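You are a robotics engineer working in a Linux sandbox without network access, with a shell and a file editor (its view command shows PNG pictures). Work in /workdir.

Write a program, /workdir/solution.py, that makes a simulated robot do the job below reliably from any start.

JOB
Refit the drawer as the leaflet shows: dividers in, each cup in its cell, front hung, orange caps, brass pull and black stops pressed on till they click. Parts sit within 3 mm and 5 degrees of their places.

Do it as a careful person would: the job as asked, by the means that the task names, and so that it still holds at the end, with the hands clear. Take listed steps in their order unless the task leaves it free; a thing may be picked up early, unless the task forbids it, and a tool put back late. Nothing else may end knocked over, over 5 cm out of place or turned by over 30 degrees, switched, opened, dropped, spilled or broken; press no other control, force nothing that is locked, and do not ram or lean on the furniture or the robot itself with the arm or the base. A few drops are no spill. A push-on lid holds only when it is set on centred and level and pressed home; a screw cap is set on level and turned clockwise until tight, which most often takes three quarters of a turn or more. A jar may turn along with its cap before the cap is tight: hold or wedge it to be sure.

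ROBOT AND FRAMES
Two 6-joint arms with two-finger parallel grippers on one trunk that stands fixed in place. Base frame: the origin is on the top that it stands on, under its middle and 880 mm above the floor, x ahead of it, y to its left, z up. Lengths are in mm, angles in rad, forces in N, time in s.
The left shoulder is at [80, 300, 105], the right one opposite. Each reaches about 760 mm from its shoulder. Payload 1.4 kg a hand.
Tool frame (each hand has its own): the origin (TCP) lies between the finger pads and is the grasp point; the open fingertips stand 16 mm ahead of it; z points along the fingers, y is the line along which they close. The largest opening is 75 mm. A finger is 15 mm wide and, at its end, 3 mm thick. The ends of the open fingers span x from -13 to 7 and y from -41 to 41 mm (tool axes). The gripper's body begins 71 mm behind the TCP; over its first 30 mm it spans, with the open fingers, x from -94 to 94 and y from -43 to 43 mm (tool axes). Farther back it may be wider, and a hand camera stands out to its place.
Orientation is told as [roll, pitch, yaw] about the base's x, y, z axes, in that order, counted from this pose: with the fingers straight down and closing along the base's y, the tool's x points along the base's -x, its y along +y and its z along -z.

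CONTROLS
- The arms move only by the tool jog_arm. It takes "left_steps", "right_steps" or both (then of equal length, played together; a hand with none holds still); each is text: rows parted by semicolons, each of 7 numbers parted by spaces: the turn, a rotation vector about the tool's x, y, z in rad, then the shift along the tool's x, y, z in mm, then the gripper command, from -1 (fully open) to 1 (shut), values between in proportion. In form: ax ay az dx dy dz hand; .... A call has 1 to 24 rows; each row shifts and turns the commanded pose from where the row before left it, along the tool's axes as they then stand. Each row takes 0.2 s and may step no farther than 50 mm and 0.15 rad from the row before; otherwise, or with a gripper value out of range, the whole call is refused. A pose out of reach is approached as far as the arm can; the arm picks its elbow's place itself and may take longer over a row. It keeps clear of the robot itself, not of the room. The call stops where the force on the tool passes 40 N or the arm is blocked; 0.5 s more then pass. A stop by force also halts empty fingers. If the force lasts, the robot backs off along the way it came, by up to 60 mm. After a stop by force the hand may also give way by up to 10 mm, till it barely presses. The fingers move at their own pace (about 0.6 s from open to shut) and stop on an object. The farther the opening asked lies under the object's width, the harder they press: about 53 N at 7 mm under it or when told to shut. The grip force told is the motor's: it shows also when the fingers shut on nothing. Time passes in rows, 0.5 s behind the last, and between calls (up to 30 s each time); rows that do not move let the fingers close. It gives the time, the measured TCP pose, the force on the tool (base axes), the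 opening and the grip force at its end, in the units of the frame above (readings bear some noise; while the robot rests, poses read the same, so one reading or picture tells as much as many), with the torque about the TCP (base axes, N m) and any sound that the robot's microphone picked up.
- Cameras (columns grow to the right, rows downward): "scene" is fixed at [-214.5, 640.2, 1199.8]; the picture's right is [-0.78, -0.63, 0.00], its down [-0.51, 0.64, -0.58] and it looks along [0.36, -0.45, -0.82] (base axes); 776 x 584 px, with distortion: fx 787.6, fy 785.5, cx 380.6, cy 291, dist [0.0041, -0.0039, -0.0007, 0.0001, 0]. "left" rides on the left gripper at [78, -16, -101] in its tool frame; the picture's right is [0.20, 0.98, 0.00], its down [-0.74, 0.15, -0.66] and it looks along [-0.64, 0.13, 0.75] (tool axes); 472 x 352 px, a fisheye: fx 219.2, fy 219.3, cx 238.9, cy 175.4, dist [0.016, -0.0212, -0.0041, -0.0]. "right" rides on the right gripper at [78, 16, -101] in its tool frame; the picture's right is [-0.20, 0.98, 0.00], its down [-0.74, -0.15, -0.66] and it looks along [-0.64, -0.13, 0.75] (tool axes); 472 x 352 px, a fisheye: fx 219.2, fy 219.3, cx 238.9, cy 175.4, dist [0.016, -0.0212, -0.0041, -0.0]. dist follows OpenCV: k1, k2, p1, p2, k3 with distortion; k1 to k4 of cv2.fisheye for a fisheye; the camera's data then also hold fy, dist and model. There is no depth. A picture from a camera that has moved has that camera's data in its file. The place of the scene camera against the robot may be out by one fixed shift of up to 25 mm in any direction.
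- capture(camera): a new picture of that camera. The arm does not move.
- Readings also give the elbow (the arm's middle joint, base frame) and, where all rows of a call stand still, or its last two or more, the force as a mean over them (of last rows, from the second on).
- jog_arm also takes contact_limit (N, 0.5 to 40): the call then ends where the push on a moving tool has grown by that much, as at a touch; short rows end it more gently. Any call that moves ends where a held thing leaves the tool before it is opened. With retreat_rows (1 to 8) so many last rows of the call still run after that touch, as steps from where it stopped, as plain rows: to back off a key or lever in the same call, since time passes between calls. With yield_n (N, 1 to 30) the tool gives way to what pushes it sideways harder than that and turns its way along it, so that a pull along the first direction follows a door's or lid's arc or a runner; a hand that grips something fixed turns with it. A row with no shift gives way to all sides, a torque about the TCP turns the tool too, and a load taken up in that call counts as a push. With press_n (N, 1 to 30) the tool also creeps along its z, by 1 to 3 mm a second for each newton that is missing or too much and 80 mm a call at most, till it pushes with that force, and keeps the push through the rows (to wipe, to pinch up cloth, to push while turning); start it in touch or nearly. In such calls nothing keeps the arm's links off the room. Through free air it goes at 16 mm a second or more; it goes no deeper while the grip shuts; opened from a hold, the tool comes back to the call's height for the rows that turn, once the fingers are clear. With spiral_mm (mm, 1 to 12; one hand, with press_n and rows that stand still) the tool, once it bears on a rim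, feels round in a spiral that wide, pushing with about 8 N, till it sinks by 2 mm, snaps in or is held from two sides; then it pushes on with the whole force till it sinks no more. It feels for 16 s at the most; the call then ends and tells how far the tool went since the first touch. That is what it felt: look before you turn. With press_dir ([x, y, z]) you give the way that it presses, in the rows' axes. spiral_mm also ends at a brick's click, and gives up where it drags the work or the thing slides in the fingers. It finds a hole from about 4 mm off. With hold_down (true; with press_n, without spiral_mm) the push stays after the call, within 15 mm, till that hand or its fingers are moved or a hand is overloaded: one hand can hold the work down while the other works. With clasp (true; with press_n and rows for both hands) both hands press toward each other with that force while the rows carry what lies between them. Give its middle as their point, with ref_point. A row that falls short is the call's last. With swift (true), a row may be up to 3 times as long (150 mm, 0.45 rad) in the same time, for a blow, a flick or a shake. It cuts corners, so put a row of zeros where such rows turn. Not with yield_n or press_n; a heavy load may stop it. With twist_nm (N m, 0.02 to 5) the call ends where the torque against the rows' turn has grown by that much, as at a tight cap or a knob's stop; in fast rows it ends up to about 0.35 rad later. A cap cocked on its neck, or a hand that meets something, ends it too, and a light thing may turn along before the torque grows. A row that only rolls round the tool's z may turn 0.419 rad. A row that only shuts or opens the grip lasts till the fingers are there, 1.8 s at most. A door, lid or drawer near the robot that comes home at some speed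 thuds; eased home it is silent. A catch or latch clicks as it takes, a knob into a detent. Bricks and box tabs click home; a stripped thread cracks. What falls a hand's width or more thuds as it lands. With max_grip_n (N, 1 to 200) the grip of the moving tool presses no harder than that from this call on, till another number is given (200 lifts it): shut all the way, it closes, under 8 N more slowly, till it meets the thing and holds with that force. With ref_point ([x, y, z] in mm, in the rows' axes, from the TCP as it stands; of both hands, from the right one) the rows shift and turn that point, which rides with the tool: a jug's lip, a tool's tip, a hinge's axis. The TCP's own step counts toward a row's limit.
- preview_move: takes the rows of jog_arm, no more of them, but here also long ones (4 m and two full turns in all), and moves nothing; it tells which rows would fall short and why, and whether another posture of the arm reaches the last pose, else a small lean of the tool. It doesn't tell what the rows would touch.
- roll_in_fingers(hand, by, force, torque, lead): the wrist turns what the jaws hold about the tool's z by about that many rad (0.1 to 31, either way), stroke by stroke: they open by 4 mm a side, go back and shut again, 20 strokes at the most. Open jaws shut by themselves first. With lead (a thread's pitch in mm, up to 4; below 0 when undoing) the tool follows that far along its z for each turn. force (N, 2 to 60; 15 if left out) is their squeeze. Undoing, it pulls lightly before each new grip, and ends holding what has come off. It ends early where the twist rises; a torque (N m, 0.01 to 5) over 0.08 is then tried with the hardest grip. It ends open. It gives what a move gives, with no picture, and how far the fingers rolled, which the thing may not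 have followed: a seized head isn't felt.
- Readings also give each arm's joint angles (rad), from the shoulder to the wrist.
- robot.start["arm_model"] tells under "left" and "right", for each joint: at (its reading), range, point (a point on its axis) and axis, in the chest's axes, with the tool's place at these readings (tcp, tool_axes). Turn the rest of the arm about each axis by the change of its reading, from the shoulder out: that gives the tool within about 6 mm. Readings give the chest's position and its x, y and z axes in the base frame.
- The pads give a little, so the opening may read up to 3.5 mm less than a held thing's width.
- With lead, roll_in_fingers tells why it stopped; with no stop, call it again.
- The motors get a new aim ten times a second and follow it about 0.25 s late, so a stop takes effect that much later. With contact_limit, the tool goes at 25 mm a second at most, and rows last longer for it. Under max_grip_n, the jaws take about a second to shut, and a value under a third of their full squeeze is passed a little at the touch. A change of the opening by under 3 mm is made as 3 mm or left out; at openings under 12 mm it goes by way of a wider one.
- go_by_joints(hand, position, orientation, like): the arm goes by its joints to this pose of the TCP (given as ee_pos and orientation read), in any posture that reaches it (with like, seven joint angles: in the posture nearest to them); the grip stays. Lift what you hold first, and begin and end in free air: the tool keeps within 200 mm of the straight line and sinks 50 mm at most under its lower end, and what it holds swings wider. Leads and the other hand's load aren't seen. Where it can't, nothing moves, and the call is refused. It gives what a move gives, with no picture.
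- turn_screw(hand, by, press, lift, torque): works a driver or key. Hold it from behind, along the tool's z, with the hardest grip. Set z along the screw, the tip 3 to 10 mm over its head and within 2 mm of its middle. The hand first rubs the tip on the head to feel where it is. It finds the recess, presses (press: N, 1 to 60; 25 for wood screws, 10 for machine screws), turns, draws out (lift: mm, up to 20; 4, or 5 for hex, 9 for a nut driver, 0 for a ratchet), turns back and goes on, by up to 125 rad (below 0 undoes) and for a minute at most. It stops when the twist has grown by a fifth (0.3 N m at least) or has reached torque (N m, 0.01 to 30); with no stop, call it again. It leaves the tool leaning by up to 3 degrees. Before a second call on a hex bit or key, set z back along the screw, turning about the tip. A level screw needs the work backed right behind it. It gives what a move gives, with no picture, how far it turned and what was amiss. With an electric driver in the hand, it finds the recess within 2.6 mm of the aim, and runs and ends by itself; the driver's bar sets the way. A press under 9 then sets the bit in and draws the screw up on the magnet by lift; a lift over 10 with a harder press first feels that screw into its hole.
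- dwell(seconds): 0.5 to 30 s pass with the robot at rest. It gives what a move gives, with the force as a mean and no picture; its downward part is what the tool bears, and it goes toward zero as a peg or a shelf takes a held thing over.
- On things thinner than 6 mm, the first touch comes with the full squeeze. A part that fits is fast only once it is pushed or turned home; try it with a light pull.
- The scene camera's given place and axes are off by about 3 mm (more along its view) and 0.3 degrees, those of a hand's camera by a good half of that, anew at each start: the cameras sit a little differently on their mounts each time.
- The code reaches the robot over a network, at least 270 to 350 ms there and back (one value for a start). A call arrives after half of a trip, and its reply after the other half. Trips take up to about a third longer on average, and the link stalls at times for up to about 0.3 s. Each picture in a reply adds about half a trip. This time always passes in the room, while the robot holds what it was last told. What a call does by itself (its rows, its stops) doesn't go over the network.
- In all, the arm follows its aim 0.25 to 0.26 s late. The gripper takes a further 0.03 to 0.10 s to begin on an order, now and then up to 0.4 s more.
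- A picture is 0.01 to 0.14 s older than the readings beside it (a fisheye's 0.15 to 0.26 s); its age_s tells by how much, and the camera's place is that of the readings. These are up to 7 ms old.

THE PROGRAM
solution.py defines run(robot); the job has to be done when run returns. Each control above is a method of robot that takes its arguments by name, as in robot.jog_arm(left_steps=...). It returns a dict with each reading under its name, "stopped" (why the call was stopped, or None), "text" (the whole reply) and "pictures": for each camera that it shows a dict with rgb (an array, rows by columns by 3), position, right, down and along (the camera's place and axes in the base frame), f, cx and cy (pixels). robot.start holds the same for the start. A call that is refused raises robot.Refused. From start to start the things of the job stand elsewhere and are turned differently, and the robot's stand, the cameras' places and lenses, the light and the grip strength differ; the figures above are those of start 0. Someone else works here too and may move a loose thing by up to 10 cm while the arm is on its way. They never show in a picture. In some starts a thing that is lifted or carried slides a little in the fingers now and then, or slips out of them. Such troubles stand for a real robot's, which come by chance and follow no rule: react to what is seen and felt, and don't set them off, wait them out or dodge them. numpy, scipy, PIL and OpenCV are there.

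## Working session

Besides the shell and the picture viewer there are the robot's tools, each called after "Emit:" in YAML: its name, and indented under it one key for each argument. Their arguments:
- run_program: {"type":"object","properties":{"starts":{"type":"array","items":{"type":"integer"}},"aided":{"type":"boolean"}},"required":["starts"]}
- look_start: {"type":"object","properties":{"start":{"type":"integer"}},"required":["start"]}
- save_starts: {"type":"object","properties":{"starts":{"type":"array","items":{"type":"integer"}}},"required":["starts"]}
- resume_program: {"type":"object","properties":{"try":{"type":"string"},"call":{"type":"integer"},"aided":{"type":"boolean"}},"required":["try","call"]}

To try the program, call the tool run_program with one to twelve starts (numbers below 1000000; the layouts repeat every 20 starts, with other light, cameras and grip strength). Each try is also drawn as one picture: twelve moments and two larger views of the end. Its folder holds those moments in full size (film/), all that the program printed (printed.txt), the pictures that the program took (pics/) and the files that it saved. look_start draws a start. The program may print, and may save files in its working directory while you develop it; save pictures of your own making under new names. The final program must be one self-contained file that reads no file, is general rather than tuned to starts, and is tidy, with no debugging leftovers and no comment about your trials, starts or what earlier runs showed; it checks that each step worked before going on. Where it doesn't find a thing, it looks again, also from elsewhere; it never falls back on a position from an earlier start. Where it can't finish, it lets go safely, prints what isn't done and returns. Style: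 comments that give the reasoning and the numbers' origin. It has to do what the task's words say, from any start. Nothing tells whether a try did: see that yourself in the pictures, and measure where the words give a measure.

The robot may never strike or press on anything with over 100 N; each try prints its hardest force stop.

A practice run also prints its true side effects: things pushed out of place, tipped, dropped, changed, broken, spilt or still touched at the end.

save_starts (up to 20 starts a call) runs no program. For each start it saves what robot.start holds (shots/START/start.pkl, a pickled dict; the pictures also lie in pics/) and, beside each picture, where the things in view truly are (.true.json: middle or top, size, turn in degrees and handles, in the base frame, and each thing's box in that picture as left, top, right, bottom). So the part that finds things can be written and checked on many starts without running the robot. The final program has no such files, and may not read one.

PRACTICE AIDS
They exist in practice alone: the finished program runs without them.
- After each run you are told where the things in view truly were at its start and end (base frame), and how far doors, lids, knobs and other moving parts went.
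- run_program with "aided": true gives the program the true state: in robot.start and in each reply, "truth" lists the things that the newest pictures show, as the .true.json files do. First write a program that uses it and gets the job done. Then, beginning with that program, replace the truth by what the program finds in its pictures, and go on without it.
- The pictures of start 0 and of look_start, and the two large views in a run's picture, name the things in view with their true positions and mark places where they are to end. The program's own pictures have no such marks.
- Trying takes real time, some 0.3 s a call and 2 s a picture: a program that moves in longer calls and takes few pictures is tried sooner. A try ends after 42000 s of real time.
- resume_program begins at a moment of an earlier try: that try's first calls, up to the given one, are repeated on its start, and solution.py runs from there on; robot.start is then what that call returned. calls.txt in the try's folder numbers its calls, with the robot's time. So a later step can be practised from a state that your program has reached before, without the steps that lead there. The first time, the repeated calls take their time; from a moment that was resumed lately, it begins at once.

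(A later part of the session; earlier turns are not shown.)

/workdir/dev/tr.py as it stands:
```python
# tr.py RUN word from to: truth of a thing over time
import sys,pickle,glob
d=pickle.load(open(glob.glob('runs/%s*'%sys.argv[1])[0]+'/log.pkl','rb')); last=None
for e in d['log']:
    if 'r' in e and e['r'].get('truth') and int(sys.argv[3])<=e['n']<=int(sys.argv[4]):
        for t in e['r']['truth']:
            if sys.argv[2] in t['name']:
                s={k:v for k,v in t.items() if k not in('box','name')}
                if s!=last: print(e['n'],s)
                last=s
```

```bash
cd /workdir && python3 dev/tr.py 026_start78 front 480 600 | cut -c1-200; sed -n '/STEP 11/,/DETECT front None/p' runs/020_start48/out.txt | cut -c1-170 | tail -32; tail -5 runs/020_start48/printed.txt | cut -c1-300
```

```text
480 {'centre': [340.0, -393.0, 62.0], 'size': [360.0, 53.0, 92.0], 'yaw': 0.0, 'tilt': 0, 'foot_top_z': [16.0, 108.0]}
496 {'centre': [340.0, -394.0, 62.0], 'size': [360.0, 53.0, 92.0], 'yaw': 0.0, 'tilt': 0, 'foot_top_z': [16.0, 108.0]}
497 {'centre': [336.0, -393.0, 62.0], 'size': [360.0, 53.0, 92.0], 'yaw': 0.0, 'tilt': 0, 'foot_top_z': [16.0, 108.0]}
521 {'centre': [336.0, -394.0, 62.0], 'size': [360.0, 53.0, 92.0], 'yaw': 0.0, 'tilt': 0, 'foot_top_z': [16.0, 108.0]}
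522 {'centre': [335.0, -394.0, 103.0], 'size': [360.0, 53.0, 92.0], 'yaw': 0.0, 'tilt': 1, 'foot_top_z': [56.0, 150.0]}
524 {'centre': [367.0, -373.0, 105.0], 'size': [360.0, 53.0, 92.0], 'yaw': -102.0, 'tilt': 1, 'foot_top_z': [56.0, 153.0]}
525 {'centre': [368.0, -373.0, 80.0], 'size': [360.0, 53.0, 92.0], 'yaw': -102.0, 'tilt': 1, 'foot_top_z': [32.0, 129.0]}
527 {'centre': [368.0, -369.0, 62.0], 'size': [360.0, 53.0, 92.0], 'yaw': -102.0, 'tilt': 0, 'foot_top_z': [16.0, 108.0]}
529 {'centre': [367.0, -369.0, 62.0], 'size': [360.0, 53.0, 92.0], 'yaw': -102.0, 'tilt': 0, 'foot_top_z': [16.0, 108.0]}
542 {'centre': [368.0, -370.0, 62.0], 'size': [360.0, 53.0, 92.0], 'yaw': -102.0, 'tilt': 1, 'foot_top_z': [16.0, 108.0]}
543 {'centre': [366.0, -369.0, 63.0], 'size': [360.0, 53.0, 92.0], 'yaw': -102.0, 'tilt': 2, 'foot_top_z': [16.0, 109.0]}
544 {'centre': [367.0, -369.0, 62.0], 'size': [360.0, 53.0, 92.0], 'yaw': -102.0, 'tilt': 0, 'foot_top_z': [16.0, 108.0]}
[511 1051s]  search front 1 fit 0.42 moved [ -0.18  -2.83   0.68 -19.52   2.67   5.53] at [ 300.9 -371.    34.5] [-1.8 -0.2 -6.6]
[512 1056s]  follow r push 0 err [  3  -3 -22  22   1   1] xyz [ 0.6  0.4  6.1 -1.6 -2.5  1.8] z 17.2 Fz 5
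[512 1056s]  RELEASE
[514 1059s]   opening r 27 -> 26.8
[516 1062s]  look r [0.35] 1 innov [ 0.37  0.26  0.01 -0.91 -0.55 -1.05]
[516 1062s]  search front 1 fit 0.37 moved [-0.49  0.51  0.45 -0.56  1.02 -2.67] at [ 301.3 -366.7   16.4] [-0.   0.1 -6.8]
[517 1062s] route r to [ 296.  -299.1  157.5] [ 0.3 -5.6  0.1] ok
[519 1068s] grip right front pick [ 301.4 -366.7   94.4] [ 0.1  0.  83.2] w 18 place [176.   0. 107.] [ 0. -0. 90.] final
[519 1068s] PICK front
[520 1070s]  opening r 38 -> 37.8
[521 1070s]  route r to [ 301.4 -366.7  137.4] [ 0.1  0.  83.2] ok
[524 1078s]  look r [0.37] 1 innov [ 0.99  0.3  -0.45  1.56  1.84  2.84]
[524 1078s]  search front 1 fit 0.47 moved [ 0.28  5.41  0.1   4.07  2.64 -0.  ] at [ 301.6 -361.3   16.5] [ 0.2  0.2 -6.8]
[527 1086s]  opening r 0 -> 17.8
[528 1088s] INSERT
[529 1088s]     <preview_move> None right hand would fall short: row 11, 16, 17 (row 11: joint 4 at its end (1 is at the shoulder); short by 28.0 mm and 0.087 rad; anothe
[529 1088s]  route r to [154.   -0.8 137.9] [-0.   0.1 90. ] NONE
[529 1088s] SETBACK the right arm finds no clear way
[530 1088s] grip right front pick [ 300.1 -362.2  141.7] [ 0.4 -0.1 83.2] w 18 place [176.   -0.8 106.7] [ 0.   0.1 90. ] final
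[530 1088s] INSERT
[531 1088s]  route r to [154.   -0.8 137.9] [-0.   0.1 90. ] ok
[532 1095s]     <jog_arm> stopped in row 4 (right hand): the held thing left the tool; the commanded pose is now the measured one stopped in row 4 (right hand): the held 
[532 1095s] SETBACK the right arm stopped: stopped in row 4 (right hand): the held thing left the tool; the commanded pose is now the measured one
[533 1095s] route r to [ 295.9 -298.6  157.1] [ 0.4 -5.5  0.2] ok
[535 1101s] FIND front
[536 1101s]  route r to [ 329.2 -309.9  161.7] [-0.  -6.6  9.4] ok
[538 1104s]  look r [0.34] 1 innov [ 0.51 -0.31 -0.44 -1.58 -1.03 -3.38]
[539 1104s]  route r to [ 364.  -390.9  156.4] [  0.  -15.5  51.1] ok
[541 1108s]  look r [0.38] 1 innov [-0.02  0.26  0.29 -0.71  3.34  0.04]
[542 1108s]  route r to [ 327.9 -370.3  158.8] [-0.  -3.  45.9] ok
[544 1112s]  look r [0.36] 1 innov [ 0.08  0.38 -0.32  0.57 -1.59 -3.95]
[544 1112s]   DETECT front None
Trying again, since the right arm finds no clear way.
Trying again, since the right arm stopped: stopped in row 4 (right hand): the held thing left the tool; the commanded pose is now the measured one.
Trying again, since the front cannot be found.
step 11 AttributeError: 'float' object has no attribute 'astype'
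```

```bash
cd /workdir && grep -h "grip right front" runs/033_*/out.txt runs/029_*/out.txt | cut -c1-170; cat src/a_geometry.py
```

```text
[474 918s] grip right front pick [ 339.6 -411.1   94.9] [-0.  -8.6 -0.1] w 18 place [ 316.5 -374.9   94. ] [  -0.    -8.6 -104.6] RELAY
[496 978s] grip right front pick [ 316.3 -375.9   94. ] [-0.2 -8.6 75.4] w 18 place [176.   0. 107.] [ 0.  -8.6 90. ] final
[451 852s] grip right front pick [ 339.6 -410.6   94.8] [-0.2 -8.5 -0.2] w 18 place [ 313.1 -387.7   94. ] [  -0.    -8.6 -106.9] RELAY
[473 912s] grip right front pick [ 313.1 -387.6   94. ] [-0.2 -8.6 73.3] w 18 place [176.   0. 107.] [ 0.  -8.6 90. ] final
[467 917s] grip right front pick [ 339.2 -410.8   94.7] [-0.1 -8.7 -0.1] w 18 place [ 316.7 -377.1   94. ] [   0.    -8.6 -104. ] RELAY
[489 978s] grip right front pick [ 316.1 -377.5   94.1] [-0.1 -8.3 76.1] w 18 place [176.   0. 107.] [ 0.  -8.6 90. ] final
[459 902s] grip right front pick [ 339.3 -410.8   94.7] [-0.  -8.2 -0.2] w 18 place [ 322.6 -380.5   94. ] [  0.   -8.6 -99.6] RELAY
[480 963s] grip right front pick [ 321.6 -380.6   94.1] [-0.2  0.  80.4] w 18 place [176.   0. 107.] [ 0. -0. 90.] final
[590 1191s] grip right front pick [ 339.9 -410.9   94.3] [-0.1 -8.5  0. ] w 18 place [ 298.8 -384.3   94. ] [  -0.    -8.6 -106.6] RELAY
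[612 1252s] grip right front pick [ 297.9 -384.4   94. ] [-0.  -8.6 73.3] w 18 place [176.   0. 107.] [ 0.  -8.6 90. ] final
[482 941s] grip right front pick [ 338.8 -411.6   95.1] [-0.  -0.3 -0.1] w 18 place [ 360.2 -383.    94. ] [  0.   -0.  -98.2] RELAY
[503 1001s] grip right front pick [ 360.4 -383.9   94.5] [-0.3 -0.1 81.9] w 18 place [176.   0. 107.] [ 0. -0. 90.] final
[529 1046s] grip right front pick [ 356.  -382.2   94.3] [-0.1  0.1 81.9] w 18 place [176.   0. 107.] [ 0. -0. 90.] final
[477 948s] grip right front pick [ 339.7 -411.2   94.7] [ 0.1 -8.7 -0. ] w 18 place [ 307.9 -387.9   94. ] [   0.    -8.6 -106.6] RELAY
[499 1009s] grip right front pick [ 310.1 -385.7   94. ] [-0.1 -8.6 73.5] w 18 place [176.   0. 107.] [ 0.  -8.6 90. ] final
[456 884s] grip right front pick [ 339.7 -411.2   94.8] [-0.3 -8.7 -0. ] w 18 place [ 314.9 -383.6   94. ] [   0.    -8.6 -106.6] RELAY
[478 949s] grip right front pick [ 316.8 -381.1   94. ] [-0.1 -8.6 73.5] w 18 place [176.   0. 107.] [ 0.  -8.6 90. ] final
[458 885s] grip right front pick [ 339.1 -410.4   94.4] [-0.3 -0.1 -0.3] w 18 place [ 325.4 -378.2   94. ] [  0.   -0.  -99.8] RELAY
[479 942s] grip right front pick [ 325.2 -378.1   94. ] [-0.2 -0.  80.3] w 18 place [176.   0. 107.] [ 0. -0. 90.] final
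[489 962s] grip right front pick [ 324.4 -375.   137.6] [ 0.1  0.1 80. ] w 18 place [176.   -0.4 106.6] [ 0.   0.1 90. ] final
[508 1003s] grip right front pick [ 351.  -347.1   94.7] [ -0.    0.2 -80. ] w 18 place [ 328.1 -383.7   94. ] [   0.    -0.  -101.4] RELAY
[529 1076s] grip right front pick [ 327.  -386.6   94.1] [-0.2 -0.  78.8] w 18 place [176.   0. 107.] [ 0. -0. 90.] final
[527 1028s] grip right front pick [ 340.  -410.4   94.4] [-0.2 -8.7 -0. ] w 18 place [ 313.6 -369.4   94. ] [   0.    -8.6 -103.8] RELAY
[849 1773s] grip right front pick [159.5 -82.3  94.1] [ 0.2 -0.2 90. ] w 18 place [ 328.  -385.4   94. ] [   0.    -0.  -116.3] RELAY
[451 870s] grip right front pick [ 339.6 -411.1   94.8] [ 0.1  0.1 -0. ] w 18 place [ 345.6 -388.9   94. ] [   0.    -0.  -104.1] RELAY
[472 929s] grip right front pick [ 345.6 -390.1   94. ] [-0.   0.  75.7] w 18 place [176.   0. 107.] [ 0. -0. 90.] final
[463 925s] grip right front pick [ 339.9 -411.    94. ] [-0.3 -8.7 -0.1] w 18 place [ 317.8 -367.5   94. ] [   0.    -8.6 -103.3] RELAY
[485 985s] grip right front pick [ 319.3 -365.9   94.1] [-0.2 -8.6 76.9] w 18 place [176.   0. 107.] [ 0.  -8.6 90. ] final
[479 929s] grip right front pick [ 339.5 -410.9   94.8] [-0.1 -8.5 -0.2] w 18 place [ 317.4 -369.7   94. ] [   0.    -8.6 -102.8] RELAY
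[501 988s] grip right front pick [ 316.7 -370.4   94.1] [-0.2 -8.6 77.2] w 18 place [176.   0. 107.] [ 0.  -8.6 90. ] final
[468 904s] grip right front pick [ 340.  -411.2   94.2] [-0.1 -8.7 -0.1] w 18 place [ 335.8 -385.8   94. ] [   0.    -8.6 -105.7] RELAY
[490 966s] grip right front pick [ 337.1 -387.    93.8] [ 0.  -8.3 74. ] w 18 place [176.   0. 107.] [ 0.  -8.6 90. ] final
[472 903s] grip right front pick [ 339.  -410.5   94.9] [-0.1 -8.4 -0.2] w 18 place [ 303.2 -374.1   94. ] [   0.    -8.6 -106.2] RELAY
[494 964s] grip right front pick [ 303.8 -375.5   94.1] [-0.1 -8.6 73.9] w 18 place [176.   0. 107.] [ 0.  -8.6 90. ] final
[604 1212s] grip right front pick [ 339.7 -410.2   95.2] [ 0.1 -8.6 -0.1] w 18 place [ 300.3 -383.8   94. ] [   0.    -8.6 -104.8] RELAY
[626 1272s] grip right front pick [ 300.5 -382.4   93.9] [-0.2 -8.6 74.8] w 18 place [176.   0. 107.] [ 0.  -8.6 90. ] final
[447 848s] grip right front pick [ 339.6 -411.3   95.1] [ 0. -0.  0.] w 18 place [ 341.8 -367.4   94. ] [  0.   -0.  -94.6] RELAY
[468 910s] grip right front pick [ 341.6 -367.3   93.5] [-0.3  0.3 85.6] w 18 place [176.   0. 107.] [ 0. -0. 90.] final
[451 902s] grip right front pick [ 340.1 -410.6   93.9] [ 0.  -8.6 -0.2] w 18 place [ 306.4 -382.3   94. ] [  -0.    -8.6 -106.4] RELAY
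[473 966s] grip right front pick [ 306.2 -381.3   93.8] [ 0.  -8.6 73.6] w 18 place [176.   0. 107.] [ 0.  -8.6 90. ] final
[473 924s] grip right front pick [ 339.7 -410.9   94.3] [-0.1 -8.5 -0.2] w 18 place [ 308.3 -381.6   94. ] [   0.    -8.6 -106.3] RELAY
[498 986s] grip right front pick [ 336.4 -411.1   94.4] [-0.2 -8.7 -0. ] w 18 place [ 324.5 -368.3   94. ] [   0.    -8.6 -101.5] RELAY
[520 1062s] grip right front pick [ 323.9 -368.6   94. ] [-0.1 -8.6 78.6] w 18 place [176.   0. 107.] [ 0.  -8.6 90. ] final
[453 896s] grip right front pick [ 339.6 -410.9   94.5] [-0.2 -0.  -0.1] w 18 place [ 308.  -376.6   94. ] [   0.    -0.  -102.3] RELAY
[474 957s] grip right front pick [ 308.2 -376.4   94. ] [-0.1 -0.  77.6] w 18 place [176.   0. 107.] [ 0. -0. 90.] final
[462 917s] grip right front pick [ 339.4 -410.5   93.5] [-0.1 -0.  -0.1] w 18 place [ 316.4 -379.6   94. ] [   0.    -0.  -101.1] RELAY
[483 976s] grip right front pick [ 315.9 -379.7   94. ] [-0.1  0.  78.5] w 18 place [176.   0. 107.] [ 0. -0. 90.] final
import itertools

import cv2
import numpy as np
from scipy.fft import fft2, ifft2
from scipy.ndimage import gaussian_filter1d, maximum_filter, uniform_filter1d
from scipy.spatial.transform import Rotation

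inv = np.linalg.inv
norm = np.linalg.norm
RNG = np.random.default_rng(0)
SIDES = (-1, 1)


class Setback(Exception):
    """A step did not work; the caller may look again and try anew."""


# ---------------------------------------------------------------- poses
# Poses are 4 x 4 matrices, and most helpers also take stacks of them.

def frame(shift=(0, 0, 0), turn=(0, 0, 0)):
    """The pose with this shift and this rotation vector."""
    shift, turn = np.broadcast_arrays(np.asarray(shift, float), np.asarray(turn, float))
    pose = np.zeros(shift.shape[:-1] + (4, 4))
    rotation = Rotation.from_rotvec(turn.reshape(-1, 3).copy())
    pose[..., :3, :3] = rotation.as_matrix().reshape(shift.shape + (3,))
    pose[..., :3, 3] = shift
    pose[..., 3, 3] = 1
    return pose


def upright(x, y, z, yaw=0.0):
    return frame((x, y, z), (0, 0, yaw))


def yaw_of(pose):
    return np.arctan2(pose[1, 0], pose[0, 0])


def raised(pose, height):
    return frame((0, 0, height)) @ pose


def turn_of(matrix):
    return Rotation.from_matrix(matrix.reshape(-1, 3, 3)).as_rotvec().reshape(matrix.shape[:-1])


def gap(a, b):
    """Shift and turn, in the outer frame's axes, that take pose a to pose b."""
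    turn = turn_of(b[..., :3, :3] @ np.swapaxes(a[..., :3, :3], -1, -2))
    return np.concatenate([b[..., :3, 3] - a[..., :3, 3], turn], -1)


def motion(step, centre):
    """The rigid motion that turns by step[3:] about centre and shifts by step[:3]."""
    return frame(centre + step[:3], step[3:]) @ frame(-centre)


def straight(a, b):
    """Poses on the straight way from a to b, at most 8 mm apart; a itself is left out."""
    step = gap(a, b)
    shares = np.linspace(0, 1, int(norm(step[:3]) / 8) + 2)[1:, None]
    return frame(a[:3, 3] + shares * step[:3], shares * step[3:]) @ frame(-a[:3, 3]) @ a


def unit(vectors):
    return vectors / norm(vectors, axis=-1, keepdims=True)


def carry(pose, points):
    return points @ np.swapaxes(pose[..., :3, :3], -1, -2) + pose[..., None, :3, 3]


DOWN = frame(turn=(0, np.pi, 0))        # the tool with its fingers straight down


def hand_pose(point, yaw, tilt):
    """Fingers down, leaning about their closing line so that they point away from the camera."""
    return (frame(point, np.multiply.outer(yaw, (0, 0, 1)))
            @ frame(turn=np.multiply.outer(tilt, (0, -1, 0))) @ DOWN)


# ---------------------------------------------------------------- things

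class Thing:
    """A rigid body: edges to match in pictures, and blocks that hide and obstruct."""

    def __init__(self, name):
        self.name = name
        self.pose = np.eye(4)
        self.lines = np.zeros((0, 2, 3))    # short straight pieces of its edges
        self.posts = []                     # round uprights (ends, radius): their outline depends on the eye
        self.blocks = np.zeros((0, 6, 4))   # convex solids, six planes each
        self.corners = np.zeros((0, 8, 3))
        self.skin = np.zeros((0, 3))        # points along the blocks' edges

    def line(self, *points):
        """Edges through the points, in pieces short enough to look straight in a fisheye."""
            ends = np.linspace(a, b, max(1, round(norm(np.subtract(a, b)) / 12)) + 1)
            self.lines = np.concatenate([self.lines, np.stack([ends[:-1], ends[1:]], 1)])

    def ring(self, x, y, z, radius):
        angles = np.linspace(0, 2 * np.pi, 19 if radius > 5 else 7)
        reach = radius / np.cos(angles[1] / 2)      # so that each piece touches the circle
        self.line(*[(x + reach * np.cos(a), y + reach * np.sin(a), z) for a in angles])

    def block(self, xs, ys, zs, end_xs=None, end_ys=None, spacing=12):
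        """A box; with end_xs or end_ys it tapers to these ranges at its second z."""
        ranges = (xs, ys), (end_xs or xs, end_ys or ys)
        corners = np.array([(ranges[k][0][i], ranges[k][1][j], zs[k])
                            for i, j, k in np.ndindex(2, 2, 2)], float).reshape(2, 2, 2, 3)
        middle = corners.mean((0, 1, 2))
        planes, skin = [], [self.skin]
        for axis in range(3):
            faces = np.moveaxis(corners, axis, 0).reshape(2, 4, 3)
            for face in faces:
                normal = np.cross(face[3] - face[0], face[2] - face[1])
                normal *= np.sign(normal @ (face[0] - middle)) / norm(normal)
                planes.append([*normal, -normal @ face[0]])
            skin += [np.linspace(a, b, int(norm(a - b) / spacing) + 2) for a, b in zip(*faces)]
        self.blocks = np.concatenate([self.blocks, [planes]])
        self.corners = np.concatenate([self.corners, corners.reshape(1, 8, 3)])
        skin = np.concatenate(skin)
        self.skin = skin[np.unique(np.round(skin / 2), axis=0, return_index=True)[1]]

    def box(self, xs, ys, zs):
        """A block with all its edges."""
        self.block(xs, ys, zs)
        for z in zs:
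            self.line(*[(xs[i], ys[j], z) for i, j in ((0, 0), (0, 1), (1, 1), (1, 0), (0, 0))])
        for x, y in itertools.product(xs, ys):
            self.line((x, y, zs[0]), (x, y, zs[1]))

    def post(self, x, y, zs, radius):
        self.posts.append((np.array([(x, y, z) for z in zs]), radius))
        half = 0.7 * radius                         # a square inside the circle
        self.block((x - half, x + half), (y - half, y + half), zs)

    def edges(self, eye):
        """Its edge pieces in the kit's frame, with the posts' outlines as seen from eye."""
        eye = carry(inv(self.pose), eye[None])[0]
        pieces = [self.lines]
        for ends, radius in self.posts:
            x, y, _ = eye - ends.mean(0)
            spread = np.arccos(radius / max(np.hypot(x, y), radius))
            pieces += [[ends + (radius * np.cos(a), radius * np.sin(a), 0)]
                       for a in np.arctan2(y, x) + np.array([-spread, spread])]
        return carry(self.pose, np.concatenate(pieces))

    def solids(self):
        return self.blocks @ inv(self.pose)


def solids_of(things):
    return np.concatenate([thing.solids() for thing in things])


def room(points, solids):
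    """For each point its distance from the nearest solid, a little short at corners."""
    planes = np.swapaxes(solids, 0, 1).astype(np.float32)
    flat, nearest = points.reshape(-1, 3).astype(np.float32), []
    for some in np.array_split(flat, len(flat) // 1000 + 1):     # in batches, to spare memory
        outside = some @ planes[0, :, :3].T + planes[0, :, 3]
        for plane in planes[1:]:
            np.maximum(outside, some @ plane[:, :3].T + plane[:, 3], out=outside)
        nearest.append(outside.min(1))
    return np.concatenate(nearest).reshape(points.shape[:-1])


def hidden(points, eye, solids):
    """Which points lie behind a solid. These shrink a little, so as not to hide their own edges."""
    enter = np.zeros((len(points), len(solids)), np.float32)
    leave = np.ones_like(enter)
    for plane in np.swapaxes(solids, 0, 1):
        here = (points @ plane[:, :3].T + plane[:, 3] + 0.15).astype(np.float32)
        fall = here - (plane[:, :3] @ eye + plane[:, 3] + 0.15).astype(np.float32)
        cut = here / np.where(np.abs(fall) < 1e-6, 1e-6, fall)
        enter = np.where(fall > -1e-6, np.maximum(enter, cut), enter)
        leave = np.where(fall > -1e-6, leave, np.minimum(leave, cut))
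    return (enter < leave).any(1)
```

```bash
cd /workdir && sed -n 340,362p runs/033_start106/out.txt | cut -c1-200; python3 dev/tr.py 033_start106 yellow 300 400 | cut -c1-150 | head; echo; sed -n 876,900p runs/033_start106/out.txt | cut -c1-200
```

```text
[364 734s]  look l [0.5] 1 innov [ 1.04 -0.55  0.41 -1.99 -4.11 -3.36]
[364 734s]  search red cup 2 fit 0.60 moved [-0.15  0.48 -1.16  0.02 14.22  1.56] at [297.5  60.6  31.9] [0.3 0.6 0.1]
[364 734s] CHECK yes
[364 734s] === STEP 9 real 2596
[365 734s] route l to [297.  298.4 160. ] [-0.7 -6.4  0.1] ok
[367 740s] route r to [ 297.2 -294.5  158. ] [ 0.3 -6.   0.2] ok
[369 745s] grip right yellow cup pick [ 402.3 -244.    71.8] [  0.  -25.8   0.1] w 52 place [292.7 -60.   86. ] [  0.  -25.8   0. ] final
[369 745s] PICK yellow cup
[370 747s]  opening r 72 -> 71.9
[371 747s]  route r to [ 402.3 -244.   102.8] [  0.  -25.8   0.1] ok
[374 753s]  look r [0.35] 1 innov [-0.15  0.38  0.23  0.55 -0.8   0.54]
[374 753s]  search yellow cup 1 fit 0.53 moved [  0.2   -0.42   0.2    2.74  -3.69 -13.98] at [ 406.9 -244.4   16. ] [ 0.2 -0.2 -0.7]
[376 760s] SETBACK the fingers do not come down over the yellow cup
[378 763s] route r to [ 297.1 -293.9  158.3] [ 0.4 -6.   0.2] ok
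[380 766s] grip right yellow cup pick [ 401.  -244.4   71.2] [  0.2 -34.6  -0.8] w 52 place [291.4 -60.   85.3] [  0.  -34.4   0. ] final
[380 766s] PICK yellow cup
[381 768s]  opening r 72 -> 71.9
[382 768s]  route r to [ 401.  -244.4  103.2] [  0.2 -34.6  -0.8] ok
[385 775s]  look r [0.35] 1 innov [-0.28 -0.09 -0.31 -0.65 -0.44  0.62]
[385 775s]  search yellow cup 1 fit 0.53 moved [ 0.39  0.81 -0.66  3.54  1.92  2.78] at [ 407.3 -243.5   15.3] [ 0.4 -0.1 -0.5]
[388 784s]  opening r 0 -> 51.9
[388 784s]  headroom 74 -> 104
[389 788s] INSERT
300 {'centre': [407.0, -244.0, 42.0], 'size': [52.0, 60.0, 52.0], 'yaw': -90.0, 'tilt': 0, 'foot_top_z': [16.0, 68.0]}
389 {'centre': [407.0, -244.0, 145.0], 'size': [52.0, 60.0, 52.0], 'yaw': -90.0, 'tilt': 0, 'foot_top_z': [119.0, 171.0]}
391 {'centre': [296.0, -60.0, 137.0], 'size': [52.0, 60.0, 52.0], 'yaw': -90.0, 'tilt': 0, 'foot_top_z': [111.0, 163.0]}
395 {'centre': [296.0, -60.0, 137.0], 'size': [52.0, 60.0, 52.0], 'yaw': -90.0, 'tilt': 0, 'foot_top_z': [111.0, 164.0]}
396 {'centre': [296.0, -60.0, 138.0], 'size': [52.0, 60.0, 52.0], 'yaw': -90.0, 'tilt': 0, 'foot_top_z': [111.0, 164.0]}
398 {'centre': [296.0, -60.0, 119.0], 'size': [52.0, 60.0, 52.0], 'yaw': -89.0, 'tilt': 1, 'foot_top_z': [93.0, 146.0]}

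[954 1644s]  look r [0.48] 1 innov [-0.02 -0.06 -0.19 -0.28 -1.95  1.04]
[955 1649s]  follow r push 0 err [-1 -2  1  1  2 -3] xyz [ 0.1 -0.8  0.7 -1.4 -2.1  2.3] z 116.2 Fz 4
[956 1652s]  follow r push 6 err [-1  0  0  1  2  2] xyz [ 0.  -0.6 -0.2 -1.8  0.7 -3.2] z 115.4 Fz 6
[957 1653s]  follow r push 10 err [-1  0  1  1  2 -1] xyz [-0.1 -0.8 -0.5 -2.9  1.3  0.3] z 115.0 Fz 7
[958 1655s]  follow r push 14 err [-1  1  3  1  2 -1] xyz [-0.4 -1.  -0.9 -3.6  2.7  0.3] z 114.6 Fz 13
[959 1658s]  follow r push 18 err [-1  3  2  1  2 -1] xyz [-0.2 -0.8 -1.6 -4.3  4.   0.3] z 114.0 Fz 12
[960 1660s]  follow r push 22 err [-1  3  4  1  0 -1] xyz [-0.7 -0.8 -2.  -3.9  6.4  0.6] z 113.5 Fz 18
[961 1662s]  follow r push 26 err [-1  3  5  1  0 -1] xyz [-1.  -1.  -2.4 -4.5  7.6  0.6] z 113.2 Fz 18
[962 1664s]  follow r push 30 err [-1  5  4  1  0 -1] xyz [-0.7 -0.8 -2.9 -5.   8.4  0.6] z 112.7 Fz 22
[963 1667s]  follow r push 34 err [-1  7  9  1  0 -1] xyz [-1.7 -1.4 -5.  -8.5 14.9  0.5] z 110.5 Fz 26
[964 1670s]  follow r push 38 err [-1 16 10  1  0 -1] xyz [ -1.8  -1.4  -8.4 -12.9  23.1   0.5] z 107.2 Fz 28
[965 1673s]  follow r push 42 err [-1 17 12  1  0 -1] xyz [ -2.3  -1.7  -9.3 -14.6  26.2   0.5] z 106.2 Fz 32
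[966 1675s]     <jog_arm> stopped in row 5 (right hand): the arm was blocked (hand on something outside); the commanded pose is now the measured one heard: snap | stopped in row 5 (right hand): the ar
[966 1675s] SETBACK the right arm stopped: stopped in row 5 (right hand): the arm was blocked (hand on something outside); the commanded pose is now the measured one
[968 1678s]  look r [0.48] 1 innov [-0.12 -0.38 -0.17 -2.22  3.13 -3.01]
[968 1678s]  search black stop 1 fit 0.67 moved [ 0.32 -0.12 -0.46 -6.85  0.55 -5.45] at [ 404.5 -120.1   85.3] [-0.3  0.2 29.7]
[968 1678s] CHECK yes
[968 1678s] === STEP 16 real 4843
[969 1678s] route r to [ 296.9 -294.2  156.9] [ 0.4 -5.8  0.1] ok
[972 1686s]  opening r 38 -> 38.1
[973 1686s]    <preview_move> None right hand would fall short: row 10 (row 10: the arm would meet the robot's body; short by 31.0 mm and 0.0 rad; no clear posture reaches the last pose from here; it 
[974 1686s]    <preview_move> None right hand would fall short: row 10 (row 10: the arm would meet the robot's body; short by 31.0 mm and 0.0 rad; no clear posture reaches the last pose from here; it 
[975 1686s]    <preview_move> None right hand would fall short: row 10 (row 10: the arm would meet the robot's body; short by 31.0 mm and 0.0 rad; no clear posture reaches the last pose from here; it 
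[976 1686s]    <preview_move> None right hand would fall short: row 6, 7, 8, 9, 10 (row 6: the arm would meet the robot's body; short by 8.0 mm and 0.052 rad; no clear posture reaches the last pose fr
[977 1686s]    <preview_move> None right hand would fall short: row 6, 7, 8, 9, 10 (row 6: the arm would meet the robot's body; short by 8.0 mm and 0.052 rad; no clear posture reaches the last pose fr
```

```bash
cd /workdir && n=$(grep -n "SETBACK" runs/033_start104/out.txt | head -1 | cut -d: -f1); echo $n; sed -n "1,$((n+12))p" runs/033_start104/out.txt | grep -v -E "route|look |opening" | tail -62 | cut -c1-170
```

```text
187
[87 201s]  ALIGN
[90 204s]   measure long divider 2 fit 0.53 moved [ 0.15  0.09 -0.33  3.33 -0.17  0.89] at [331.    2.7 101.1] [  0.5   2.3 -90. ]
[93 209s]   measure long divider 2 fit 0.53 moved [ 0.01 -0.1  -0.01 -0.82 -0.36  0.4 ] at [330.6   1.8 100.8] [  0.3   1.9 -89.9]
[96 213s]   measure long divider 2 fit 0.52 moved [-0.02  0.02  0.08 -0.11 -0.04  0.48] at [330.8   2.2 100.7] [  0.4   2.  -89.8]
[99 218s]   measure long divider 2 fit 0.54 moved [ 0.05 -0.08  0.05 -0.95 -0.57 -0.72] at [330.9   1.8 101.2] [  0.3   1.9 -89.9]
[101 228s]   follow l push 0 err [ 2 -8 -5 -2 -1  3] xyz [  0.3  -2.    4.6 -11.3  -9.3   0.5] z 82.4 Fz 0
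[102 230s]   follow l push 3 err [-1 -7  1 -6 -6  3] xyz [  0.4  -1.3   2.9 -13.3  -3.9   1.9] z 80.8 Fz 3
[104 230s]   measure long divider 2 fit 0.55 moved [-0.24 -0.24  0.32 -3.97  0.61 -1.74] at [330.9  -3.5  81.5] [  0.1  -1.2 -90. ]
[104 230s]   STIR
[106 240s]    follow l push 2 err [ -4 -12   3 -16  -5   8] xyz [  2.2  -1.6   4.2 -20.7 -10.8  10. ] z 82.1 Fz -1
[108 240s]   measure long divider 2 fit 0.57 moved [ 0.17  0.13 -0.04 -0.08  0.32  0.42] at [333.9  -2.8  81.9] [  0.6  -1.2 -89.3]
[108 240s]  SINK False offset [ 2.86 -2.81 51.86] [48.73 48.79 54.93 54.99]
[110 245s]  ALIGN
[113 249s]   measure long divider 2 fit 0.53 moved [ 0.02  0.11 -0.23  3.77 -0.28  1.14] at [330.7   4.  104.5] [  0.9   2.  -90. ]
[116 253s]   measure long divider 2 fit 0.52 moved [ 0.06 -0.06 -0.06  0.08 -0.88  0.89] at [330.4   3.  101.5] [  0.4   1.7 -89.9]
[119 258s]   measure long divider 2 fit 0.52 moved [ 0.03  0.05  0.03 -0.05  0.11  0.52] at [330.8   3.4 102.6] [  0.4   1.7 -89.8]
[122 262s]   measure long divider 2 fit 0.48 moved [-0.03 -0.09  0.22 -1.18  0.24 -0.12] at [331.4   3.4 103.7] [  0.7   1.8 -89.9]
[124 273s]   follow l push 0 err [  0  -6 -10   1  -4  -3] xyz [  1.1  -1.8   4.8 -12.6  -8.1  -3.3] z 82.7 Fz 1
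[125 275s]   follow l push 3 err [ 0 -5 -5 -1 -4  1] xyz [  0.6  -1.4   3.4 -10.5  -4.9  -0. ] z 81.3 Fz 4
[127 275s]   measure long divider 2 fit 0.54 moved [-0.17 -0.39  0.05 -5.15  2.13 -2.36] at [331.   -2.6  81.8] [  0.1  -1.1 -90.1]
[127 275s]   STIR
[129 285s]    follow l push 2 err [ 0 -8 -2 -6 -9  1] xyz [  0.2  -2.4   4.  -17.6  -4.9  -1.5] z 81.9 Fz -1
[131 285s]   measure long divider 2 fit 0.54 moved [ 0.14  0.06  0.05 -1.98  0.11 -0.05] at [331.4  -2.3  81.9] [  0.3  -1.1 -90. ]
[131 285s]  SINK False offset [ 0.71 -3.62 51.9 ] [48.89 48.92 54.88 54.9 ]
[133 290s]  ALIGN
[136 293s]   measure long divider 2 fit 0.52 moved [-0.04  0.07 -0.4   2.   -1.59 -0.28] at [330.3   1.3 102.6] [  0.9   1.9 -90.2]
[139 298s]   measure long divider 2 fit 0.54 moved [ 0.   -0.08  0.14 -0.93 -0.93  0.54] at [329.6   0.6 105.9] [  0.8   1.6 -90. ]
[142 302s]   measure long divider 2 fit 0.54 moved [ 0.08 -0.01 -3.16 -1.8  -0.36 -1.78] at [330.5   1.6 100.4] [  0.6   1.6 -90.3]
[145 306s]   measure long divider 2 fit 0.51 moved [-0.04 -0.04 -0.13 -0.42  1.57 -0.25] at [330.3   2.7 104.8] [  0.6   1.8 -90. ]
[147 317s]   follow l push 0 err [ 0 -7 -7 -1 -2  3] xyz [  0.8  -1.4   4.4 -11.3  -7.2   2.1] z 82.3 Fz 2
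[148 319s]   follow l push 3 err [ 0 -7 -3 -4 -1 -1] xyz [  1.1  -1.2   3.5 -10.2  -9.2  -1. ] z 81.3 Fz 4
[150 319s]   measure long divider 2 fit 0.53 moved [-0.2  -0.27  0.28 -3.48  3.   -2.35] at [330.9  -3.6  82.3] [  0.4  -1.  -90.2]
[150 319s]   STIR
[152 329s]    follow l push 2 err [ -1 -13   4  -6  -8   4] xyz [ -0.6  -1.1   4.2 -16.3  -3.3   2.9] z 82.0 Fz -1
[154 329s]   measure long divider 2 fit 0.53 moved [ 0.16  0.02 -0.2  -6.15 -0.27  1.48] at [329.6  -2.6  81.4] [  0.2  -1.3 -89.7]
[154 329s]  SINK False offset [-0.1  -2.37 51.37] [47.91 47.93 54.82 54.83]
[156 334s]  ALIGN
[159 338s]   measure long divider 2 fit 0.51 moved [ 0.01  0.02 -0.08  2.76 -0.2   0.57] at [331.9   0.3 103.8] [  0.6   1.9 -90. ]
[162 342s]   measure long divider 2 fit 0.53 moved [-0.05 -0.08  0.17 -0.64 -0.36 -1.27] at [330.8   0.6 100.5] [  0.3   1.9 -90.1]
[165 347s]   measure long divider 2 fit 0.53 moved [ 0.03  0.14 -0.09  0.67 -0.46  0.99] at [331.8   0.6 102.5] [  0.6   1.8 -89.9]
[168 351s]   measure long divider 2 fit 0.51 moved [ 0.14 -0.16  0.12 -1.38  0.26  0.2 ] at [331.7  -0.3 104.2] [  0.6   1.6 -89.9]
[170 362s]   follow l push 0 err [  2 -10  -3  -5  -1   5] xyz [  0.2  -2.2   4.6 -13.4  -9.7   1.6] z 82.4 Fz 1
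[171 364s]   follow l push 3 err [ 1 -7 -2 -5 -4  2] xyz [  0.4  -2.    3.7 -13.4  -7.2  -0.1] z 81.5 Fz 2
[173 364s]   measure long divider 2 fit 0.52 moved [-0.31 -0.14  0.27 -3.51  1.24 -1.96] at [331.2  -5.2  82. ] [  0.2  -1.2 -90.1]
[173 364s]   STIR
[175 374s]    follow l push 2 err [  0 -15   5  -6  -5   9] xyz [ -0.9  -0.5   4.6 -14.3  -4.5   7.5] z 82.4 Fz -1
[177 374s]   measure long divider 2 fit 0.53 moved [ 0.21  0.06  0.06 -3.19 -0.55  0.35] at [331.2  -3.1  82.4] [  0.3  -1.  -89.5]
[177 374s]  SINK False offset [-0.09 -1.87 52.4 ] [49.69 49.72 55.07 55.11]
[179 379s]  ALIGN
[182 382s]   measure long divider 2 fit 0.51 moved [-0.02  0.   -0.41  2.23 -0.52  0.28] at [332.3   1.6 100.2] [  0.5   2.  -90.1]
[184 393s]   follow l push 0 err [-2 -8 -3 -1 -5 -1] xyz [  0.6  -0.8   4.3 -12.6  -6.1  -1. ] z 82.1 Fz 0
[185 395s]   follow l push 3 err [-2 -8 -2 -2 -2 -1] xyz [  0.8  -0.4   3.7 -10.1  -7.1  -0.4] z 81.6 Fz 3
[187 395s]   measure long divider 2 fit 0.54 moved [-0.2  -0.21  0.41 -3.38  1.4  -2.04] at [333.   -2.5  82.5] [  0.4  -1.  -90.2]
[187 395s]   STIR
[189 405s]    follow l push 2 err [  0  -7  -6   2 -10   3] xyz [ -0.7  -1.8   4.5 -14.5  -0.1   0.3] z 82.4 Fz -1
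[191 405s]   measure long divider 2 fit 0.54 moved [-0.03  0.01  0.16 -4.65  0.87  0.4 ] at [331.2  -2.6  82.4] [ -0.1  -1.  -89.8]
[191 405s]  SINK False offset [-1.05 -2.85 52.38] [49.58 49.57 55.19 55.17]
[193 410s] SETBACK the long divider does not go in
[196 416s] grip left long divider pick [330.7   0.3 134.9] [  0.1 -18.8 -90. ] w 6 place [331.    2.4  60. ] [  0.1 -17.5 -90.1] final
[196 416s] INSERT
[199 419s]  measure long divider 1 fit 0.42 moved [ 0.11 -0.41  0.39 -8.87 -3.63 -1.82] at [331.8   1.2 123. ] [  0.8   1.4 -90.1]
[204 431s]  ALIGN
```

```bash
cd /workdir && sed -n "40,75p" runs/033_start104/out.txt | grep -v -E "route|opening" | cut -c1-170; python3 dev/tr.py 033_start104 "long div" 70 260 | grep -v "34.0\]" | cut -c1-150 | awk 'NR%2==0' | head -50;  sed -n "187,260p" runs/033_start104/out.txt | grep -E "SINK|grip|SET_DOWN|PICK|search|CHECK" | cut -c1-170
```

```text
[51 96s]  DETECT black stop [ 249.5 -306.4   16.6] [-0.2  0.   0. ] [ 193.2 -213.2   16.4] [0.1 0.  0. ]
[51 96s]  DETECT orange cap [ 250.  -213.1   16. ] [ 0.  0. -0.] [ 249.6 -259.1   16. ] [ 0. -0.  0.]
[51 96s] PLAN {'red': (0.0, 60.0), 'blue': (68.5, 0.0), 'yellow': (0.0, -60.0), 'white': (-68.5, 0.0)}
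[51 96s] === STEP 1 real 859
[52 96s] grip left long divider pick [329.2 369.9  42.4] [  0.2 -20.1   0.2] w 6 place [331.   0.  57.] [  0.  -20.1 -90. ] final
[52 96s] PICK long divider
[57 134s]  look l [0.54] 1 innov [ 0.79  0.97 -0.33 -2.49 -1.95  3.26]
[57 134s]  search long divider 1 fit 0.43 moved [-0.64 -0.16  0.03 -0.27 -0.19 -0.09] at [328.5 369.9  15.4] [ 0.2 -0.1  0.3]
[61 146s] INSERT
[65 155s]  look l [0.58] 1 innov [-2.82 -0.68  0.18  3.43  3.25 -0.15]
[65 155s]  measure long divider 1 fit 0.48 moved [  0.13  -1.98  -1.04 -35.21  -5.78  -2.9 ] at [329.2   1.  117.3] [  0.1   0.5 -90.3]
[70 164s]  look r [0.51] 1 innov [-0.99 -2.53 -0.21  0.34  3.01 -0.01]
[70 164s]  ALIGN
[72 168s]   look l [0.58] 1 innov [-0.22 -0.65 -0.5   2.66 -2.13 -2.96]
[73 168s]   look r [0.5] 1 innov [-0.2  -0.26 -0.35  0.38  0.09  1.37]
[73 168s]   measure long divider 2 fit 0.54 moved [-0.03  1.84 -1.17 36.32  0.85  5.22] at [331.7   3.9  93.5] [ -0.1   4.3 -89.9]
[75 173s]   look l [0.56] 1 innov [-0.34 -0.1   0.43 -0.84 -2.98  0.95]
[76 173s]   look r [0.53] 1 innov [-0.08 -0.07 -0.15 -0.01  0.73  0.82]
[76 173s]   measure long divider 2 fit 0.56 moved [ 0.17 -0.08 -0.05  0.13 -0.16  2.43] at [332.    0.7  97.9] [ -0.1   2.4 -89.9]
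[78 184s]   follow l push 0 err [ 2 -5 -9 -1 -1  6] xyz [  0.6  -2.3   4.5 -10.7  -7.7   3.6] z 82.3 Fz 1
[79 186s]   follow l push 3 err [-1 -6  0 -8 -5  3] xyz [  0.8  -1.6   2.4 -12.5  -4.9   2.4] z 80.2 Fz 4
[80 186s]   look l [0.58] 1 innov [-0.34 -0.22  0.67 -6.86 -1.13  0.7 ]
[81 186s]   look r [0.54] 1 innov [-0.42 -0.06 -0.61 -0.2   0.69  2.44]
[81 186s]   measure long divider 2 fit 0.54 moved [-0.08 -0.22  0.41 -2.99  2.15 -0.1 ] at [331.7  -3.7  81.8] [  0.2  -1.2 -89.8]
[81 186s]   STIR
[83 196s]    follow l push 2 err [ -5 -10   0  -6 -11   6] xyz [  0.6  -1.    4.  -18.6  -1.2   6.9] z 81.8 Fz -2
[84 196s]   look l [0.58] 1 innov [-0.27  0.1  -0.28  0.38  0.01  1.31]
[85 196s]   look r [0.52] 1 innov [-0.14  0.04 -0.34  0.46  0.01  2.14]
[85 196s]   measure long divider 2 fit 0.55 moved [ 0.04  0.03 -0.04 -4.82 -1.28  0.5 ] at [331.6  -2.4  81.4] [  0.1  -1.3 -89.5]
[85 196s]  SINK False offset [ 0.58 -2.4  51.4 ] [47.86 47.87 54.92 54.93]
71 {'centre': [331.0, 2.0, 112.0], 'size': [306.0, 6.0, 36.0], 'yaw': -90.0, 'tilt': 4, 'foot_top_z': [83.0, 141.0]}
73 {'centre': [332.0, 2.0, 112.0], 'size': [306.0, 6.0, 36.0], 'yaw': -90.0, 'tilt': 4, 'foot_top_z': [83.0, 141.0]}
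75 {'centre': [332.0, -1.0, 116.0], 'size': [306.0, 6.0, 36.0], 'yaw': -90.0, 'tilt': 2, 'foot_top_z': [93.0, 140.0]}
77 {'centre': [331.0, -8.0, 105.0], 'size': [306.0, 6.0, 36.0], 'yaw': -90.0, 'tilt': 0, 'foot_top_z': [86.0, 124.0]}
79 {'centre': [332.0, -4.0, 100.0], 'size': [306.0, 6.0, 36.0], 'yaw': -90.0, 'tilt': 2, 'foot_top_z': [78.0, 122.0]}
81 {'centre': [332.0, -4.0, 100.0], 'size': [306.0, 6.0, 36.0], 'yaw': -90.0, 'tilt': 2, 'foot_top_z': [78.0, 122.0]}
83 {'centre': [331.0, -3.0, 100.0], 'size': [306.0, 6.0, 36.0], 'yaw': -90.0, 'tilt': 2, 'foot_top_z': [77.0, 122.0]}
85 {'centre': [331.0, -3.0, 100.0], 'size': [306.0, 6.0, 36.0], 'yaw': -90.0, 'tilt': 2, 'foot_top_z': [77.0, 122.0]}
87 {'centre': [331.0, -2.0, 121.0], 'size': [306.0, 6.0, 36.0], 'yaw': -90.0, 'tilt': 2, 'foot_top_z': [98.0, 143.0]}
89 {'centre': [331.0, 1.0, 119.0], 'size': [306.0, 6.0, 36.0], 'yaw': -90.0, 'tilt': 2, 'foot_top_z': [97.0, 142.0]}
91 {'centre': [330.0, 0.0, 119.0], 'size': [306.0, 6.0, 36.0], 'yaw': -90.0, 'tilt': 1, 'foot_top_z': [97.0, 141.0]}
93 {'centre': [330.0, 0.0, 119.0], 'size': [306.0, 6.0, 36.0], 'yaw': -90.0, 'tilt': 1, 'foot_top_z': [97.0, 141.0]}
95 {'centre': [330.0, 1.0, 119.0], 'size': [306.0, 6.0, 36.0], 'yaw': -90.0, 'tilt': 2, 'foot_top_z': [97.0, 141.0]}
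97 {'centre': [331.0, 0.0, 119.0], 'size': [306.0, 6.0, 36.0], 'yaw': -90.0, 'tilt': 1, 'foot_top_z': [97.0, 141.0]}
99 {'centre': [331.0, 0.0, 119.0], 'size': [306.0, 6.0, 36.0], 'yaw': -90.0, 'tilt': 1, 'foot_top_z': [97.0, 141.0]}
101 {'centre': [331.0, -4.0, 101.0], 'size': [306.0, 6.0, 36.0], 'yaw': -90.0, 'tilt': 1, 'foot_top_z': [80.0, 122.0]}
103 {'centre': [331.0, -4.0, 100.0], 'size': [306.0, 6.0, 36.0], 'yaw': -90.0, 'tilt': 2, 'foot_top_z': [77.0, 122.0]}
105 {'centre': [337.0, -3.0, 101.0], 'size': [306.0, 6.0, 36.0], 'yaw': -91.0, 'tilt': 1, 'foot_top_z': [79.0, 122.0]}
107 {'centre': [334.0, -3.0, 100.0], 'size': [306.0, 6.0, 36.0], 'yaw': -90.0, 'tilt': 2, 'foot_top_z': [78.0, 122.0]}
109 {'centre': [333.0, -3.0, 100.0], 'size': [306.0, 6.0, 36.0], 'yaw': -90.0, 'tilt': 2, 'foot_top_z': [78.0, 122.0]}
111 {'centre': [330.0, 2.0, 123.0], 'size': [306.0, 6.0, 36.0], 'yaw': -90.0, 'tilt': 2, 'foot_top_z': [101.0, 145.0]}
113 {'centre': [330.0, 2.0, 123.0], 'size': [306.0, 6.0, 36.0], 'yaw': -90.0, 'tilt': 2, 'foot_top_z': [101.0, 145.0]}
115 {'centre': [330.0, 1.0, 120.0], 'size': [306.0, 6.0, 36.0], 'yaw': -90.0, 'tilt': 1, 'foot_top_z': [99.0, 141.0]}
117 {'centre': [330.0, 2.0, 121.0], 'size': [306.0, 6.0, 36.0], 'yaw': -90.0, 'tilt': 1, 'foot_top_z': [100.0, 142.0]}
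119 {'centre': [330.0, 2.0, 121.0], 'size': [306.0, 6.0, 36.0], 'yaw': -90.0, 'tilt': 1, 'foot_top_z': [100.0, 142.0]}
121 {'centre': [331.0, 2.0, 122.0], 'size': [306.0, 6.0, 36.0], 'yaw': -90.0, 'tilt': 1, 'foot_top_z': [100.0, 143.0]}
123 {'centre': [331.0, -6.0, 105.0], 'size': [306.0, 6.0, 36.0], 'yaw': -91.0, 'tilt': 0, 'foot_top_z': [86.0, 124.0]}
125 {'centre': [331.0, -3.0, 100.0], 'size': [306.0, 6.0, 36.0], 'yaw': -91.0, 'tilt': 1, 'foot_top_z': [78.0, 122.0]}
127 {'centre': [331.0, -3.0, 100.0], 'size': [306.0, 6.0, 36.0], 'yaw': -91.0, 'tilt': 2, 'foot_top_z': [78.0, 122.0]}
129 {'centre': [331.0, -3.0, 100.0], 'size': [306.0, 6.0, 36.0], 'yaw': -90.0, 'tilt': 2, 'foot_top_z': [78.0, 122.0]}
131 {'centre': [331.0, -3.0, 100.0], 'size': [306.0, 6.0, 36.0], 'yaw': -90.0, 'tilt': 2, 'foot_top_z': [78.0, 122.0]}
133 {'centre': [330.0, -2.0, 120.0], 'size': [306.0, 6.0, 36.0], 'yaw': -90.0, 'tilt': 1, 'foot_top_z': [99.0, 142.0]}
135 {'centre': [330.0, 0.0, 121.0], 'size': [306.0, 6.0, 36.0], 'yaw': -91.0, 'tilt': 2, 'foot_top_z': [99.0, 143.0]}
137 {'centre': [329.0, -1.0, 124.0], 'size': [306.0, 6.0, 36.0], 'yaw': -91.0, 'tilt': 1, 'foot_top_z': [103.0, 145.0]}
139 {'centre': [329.0, -1.0, 124.0], 'size': [306.0, 6.0, 36.0], 'yaw': -91.0, 'tilt': 1, 'foot_top_z': [103.0, 145.0]}
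141 {'centre': [330.0, 0.0, 119.0], 'size': [306.0, 6.0, 36.0], 'yaw': -91.0, 'tilt': 1, 'foot_top_z': [97.0, 140.0]}
143 {'centre': [330.0, 1.0, 123.0], 'size': [306.0, 6.0, 36.0], 'yaw': -90.0, 'tilt': 1, 'foot_top_z': [102.0, 145.0]}
145 {'centre': [330.0, 1.0, 123.0], 'size': [306.0, 6.0, 36.0], 'yaw': -90.0, 'tilt': 1, 'foot_top_z': [102.0, 145.0]}
147 {'centre': [330.0, -4.0, 101.0], 'size': [306.0, 6.0, 36.0], 'yaw': -90.0, 'tilt': 1, 'foot_top_z': [80.0, 122.0]}
149 {'centre': [331.0, -4.0, 101.0], 'size': [306.0, 6.0, 36.0], 'yaw': -91.0, 'tilt': 1, 'foot_top_z': [79.0, 122.0]}
151 {'centre': [335.0, -4.0, 99.0], 'size': [306.0, 6.0, 36.0], 'yaw': -91.0, 'tilt': 2, 'foot_top_z': [75.0, 122.0]}
153 {'centre': [330.0, -3.0, 100.0], 'size': [306.0, 6.0, 36.0], 'yaw': -90.0, 'tilt': 2, 'foot_top_z': [77.0, 122.0]}
155 {'centre': [330.0, -3.0, 100.0], 'size': [306.0, 6.0, 36.0], 'yaw': -90.0, 'tilt': 2, 'foot_top_z': [77.0, 122.0]}
157 {'centre': [332.0, -1.0, 122.0], 'size': [306.0, 6.0, 36.0], 'yaw': -91.0, 'tilt': 1, 'foot_top_z': [100.0, 144.0]}
159 {'centre': [332.0, -1.0, 122.0], 'size': [306.0, 6.0, 36.0], 'yaw': -91.0, 'tilt': 1, 'foot_top_z': [100.0, 144.0]}
161 {'centre': [331.0, -1.0, 119.0], 'size': [306.0, 6.0, 36.0], 'yaw': -91.0, 'tilt': 1, 'foot_top_z': [97.0, 141.0]}
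163 {'centre': [332.0, -1.0, 121.0], 'size': [306.0, 6.0, 36.0], 'yaw': -90.0, 'tilt': 1, 'foot_top_z': [99.0, 142.0]}
165 {'centre': [332.0, -1.0, 121.0], 'size': [306.0, 6.0, 36.0], 'yaw': -90.0, 'tilt': 1, 'foot_top_z': [99.0, 142.0]}
167 {'centre': [331.0, -2.0, 122.0], 'size': [306.0, 6.0, 36.0], 'yaw': -90.0, 'tilt': 1, 'foot_top_z': [101.0, 144.0]}
169 {'centre': [332.0, -8.0, 105.0], 'size': [306.0, 6.0, 36.0], 'yaw': -91.0, 'tilt': 0, 'foot_top_z': [86.0, 124.0]}
[196 416s] grip left long divider pick [330.7   0.3 134.9] [  0.1 -18.8 -90. ] w 6 place [331.    2.4  60. ] [  0.1 -17.5 -90.1] final
[218 462s]  SINK True offset [-0.19  1.31  1.68] [1.5  1.52 1.84 1.86]
[223 468s]  search long divider 2 fit 0.51 moved [-0.4  -0.86 -1.25  6.66 -3.01 -0.46] at [330.4   0.4  30.4] [  0.4   0.3 -89.9]
[223 468s] CHECK yes
[228 481s] grip left long divider pick [329.1 406.4  42.9] [  0.1 -15.    0.2] w 6 place [263.   0.  57.] [  0.  -14.9 -90. ] final
[228 481s] PICK long divider
[233 489s]  search long divider 1 fit 0.40 moved [-0.69  0.6  -0.05  2.2  -1.61 -2.33] at [328.5 407.1  15.9] [ 0.3 -0.2  0.1]
[241 509s]  search long divider 1 fit 0.47 moved [ 0.59  0.05 -5.02 11.38  4.04 -1.33] at [261.8   2.5 114. ] [  0.    1.5 -89.7]
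[257 548s]  SINK True offset [0.08 1.05 0.38] [0.15 0.18 0.59 0.61]
[262 554s]  search long divider 2 fit 0.57 moved [-0.43  0.22 -0.73  1.53  6.15 -0.21] at [262.6   1.3  29.7] [ -0.1   0.  -90.1]
[262 554s] CHECK yes
[267 566s] grip left short divider pick [284.7 259.4  42.8] [ -0.1 -30.5   0.1] w 6 place [297. -90.  57.] [  0.  -30.4   0. ] final
[267 566s] PICK short divider
```

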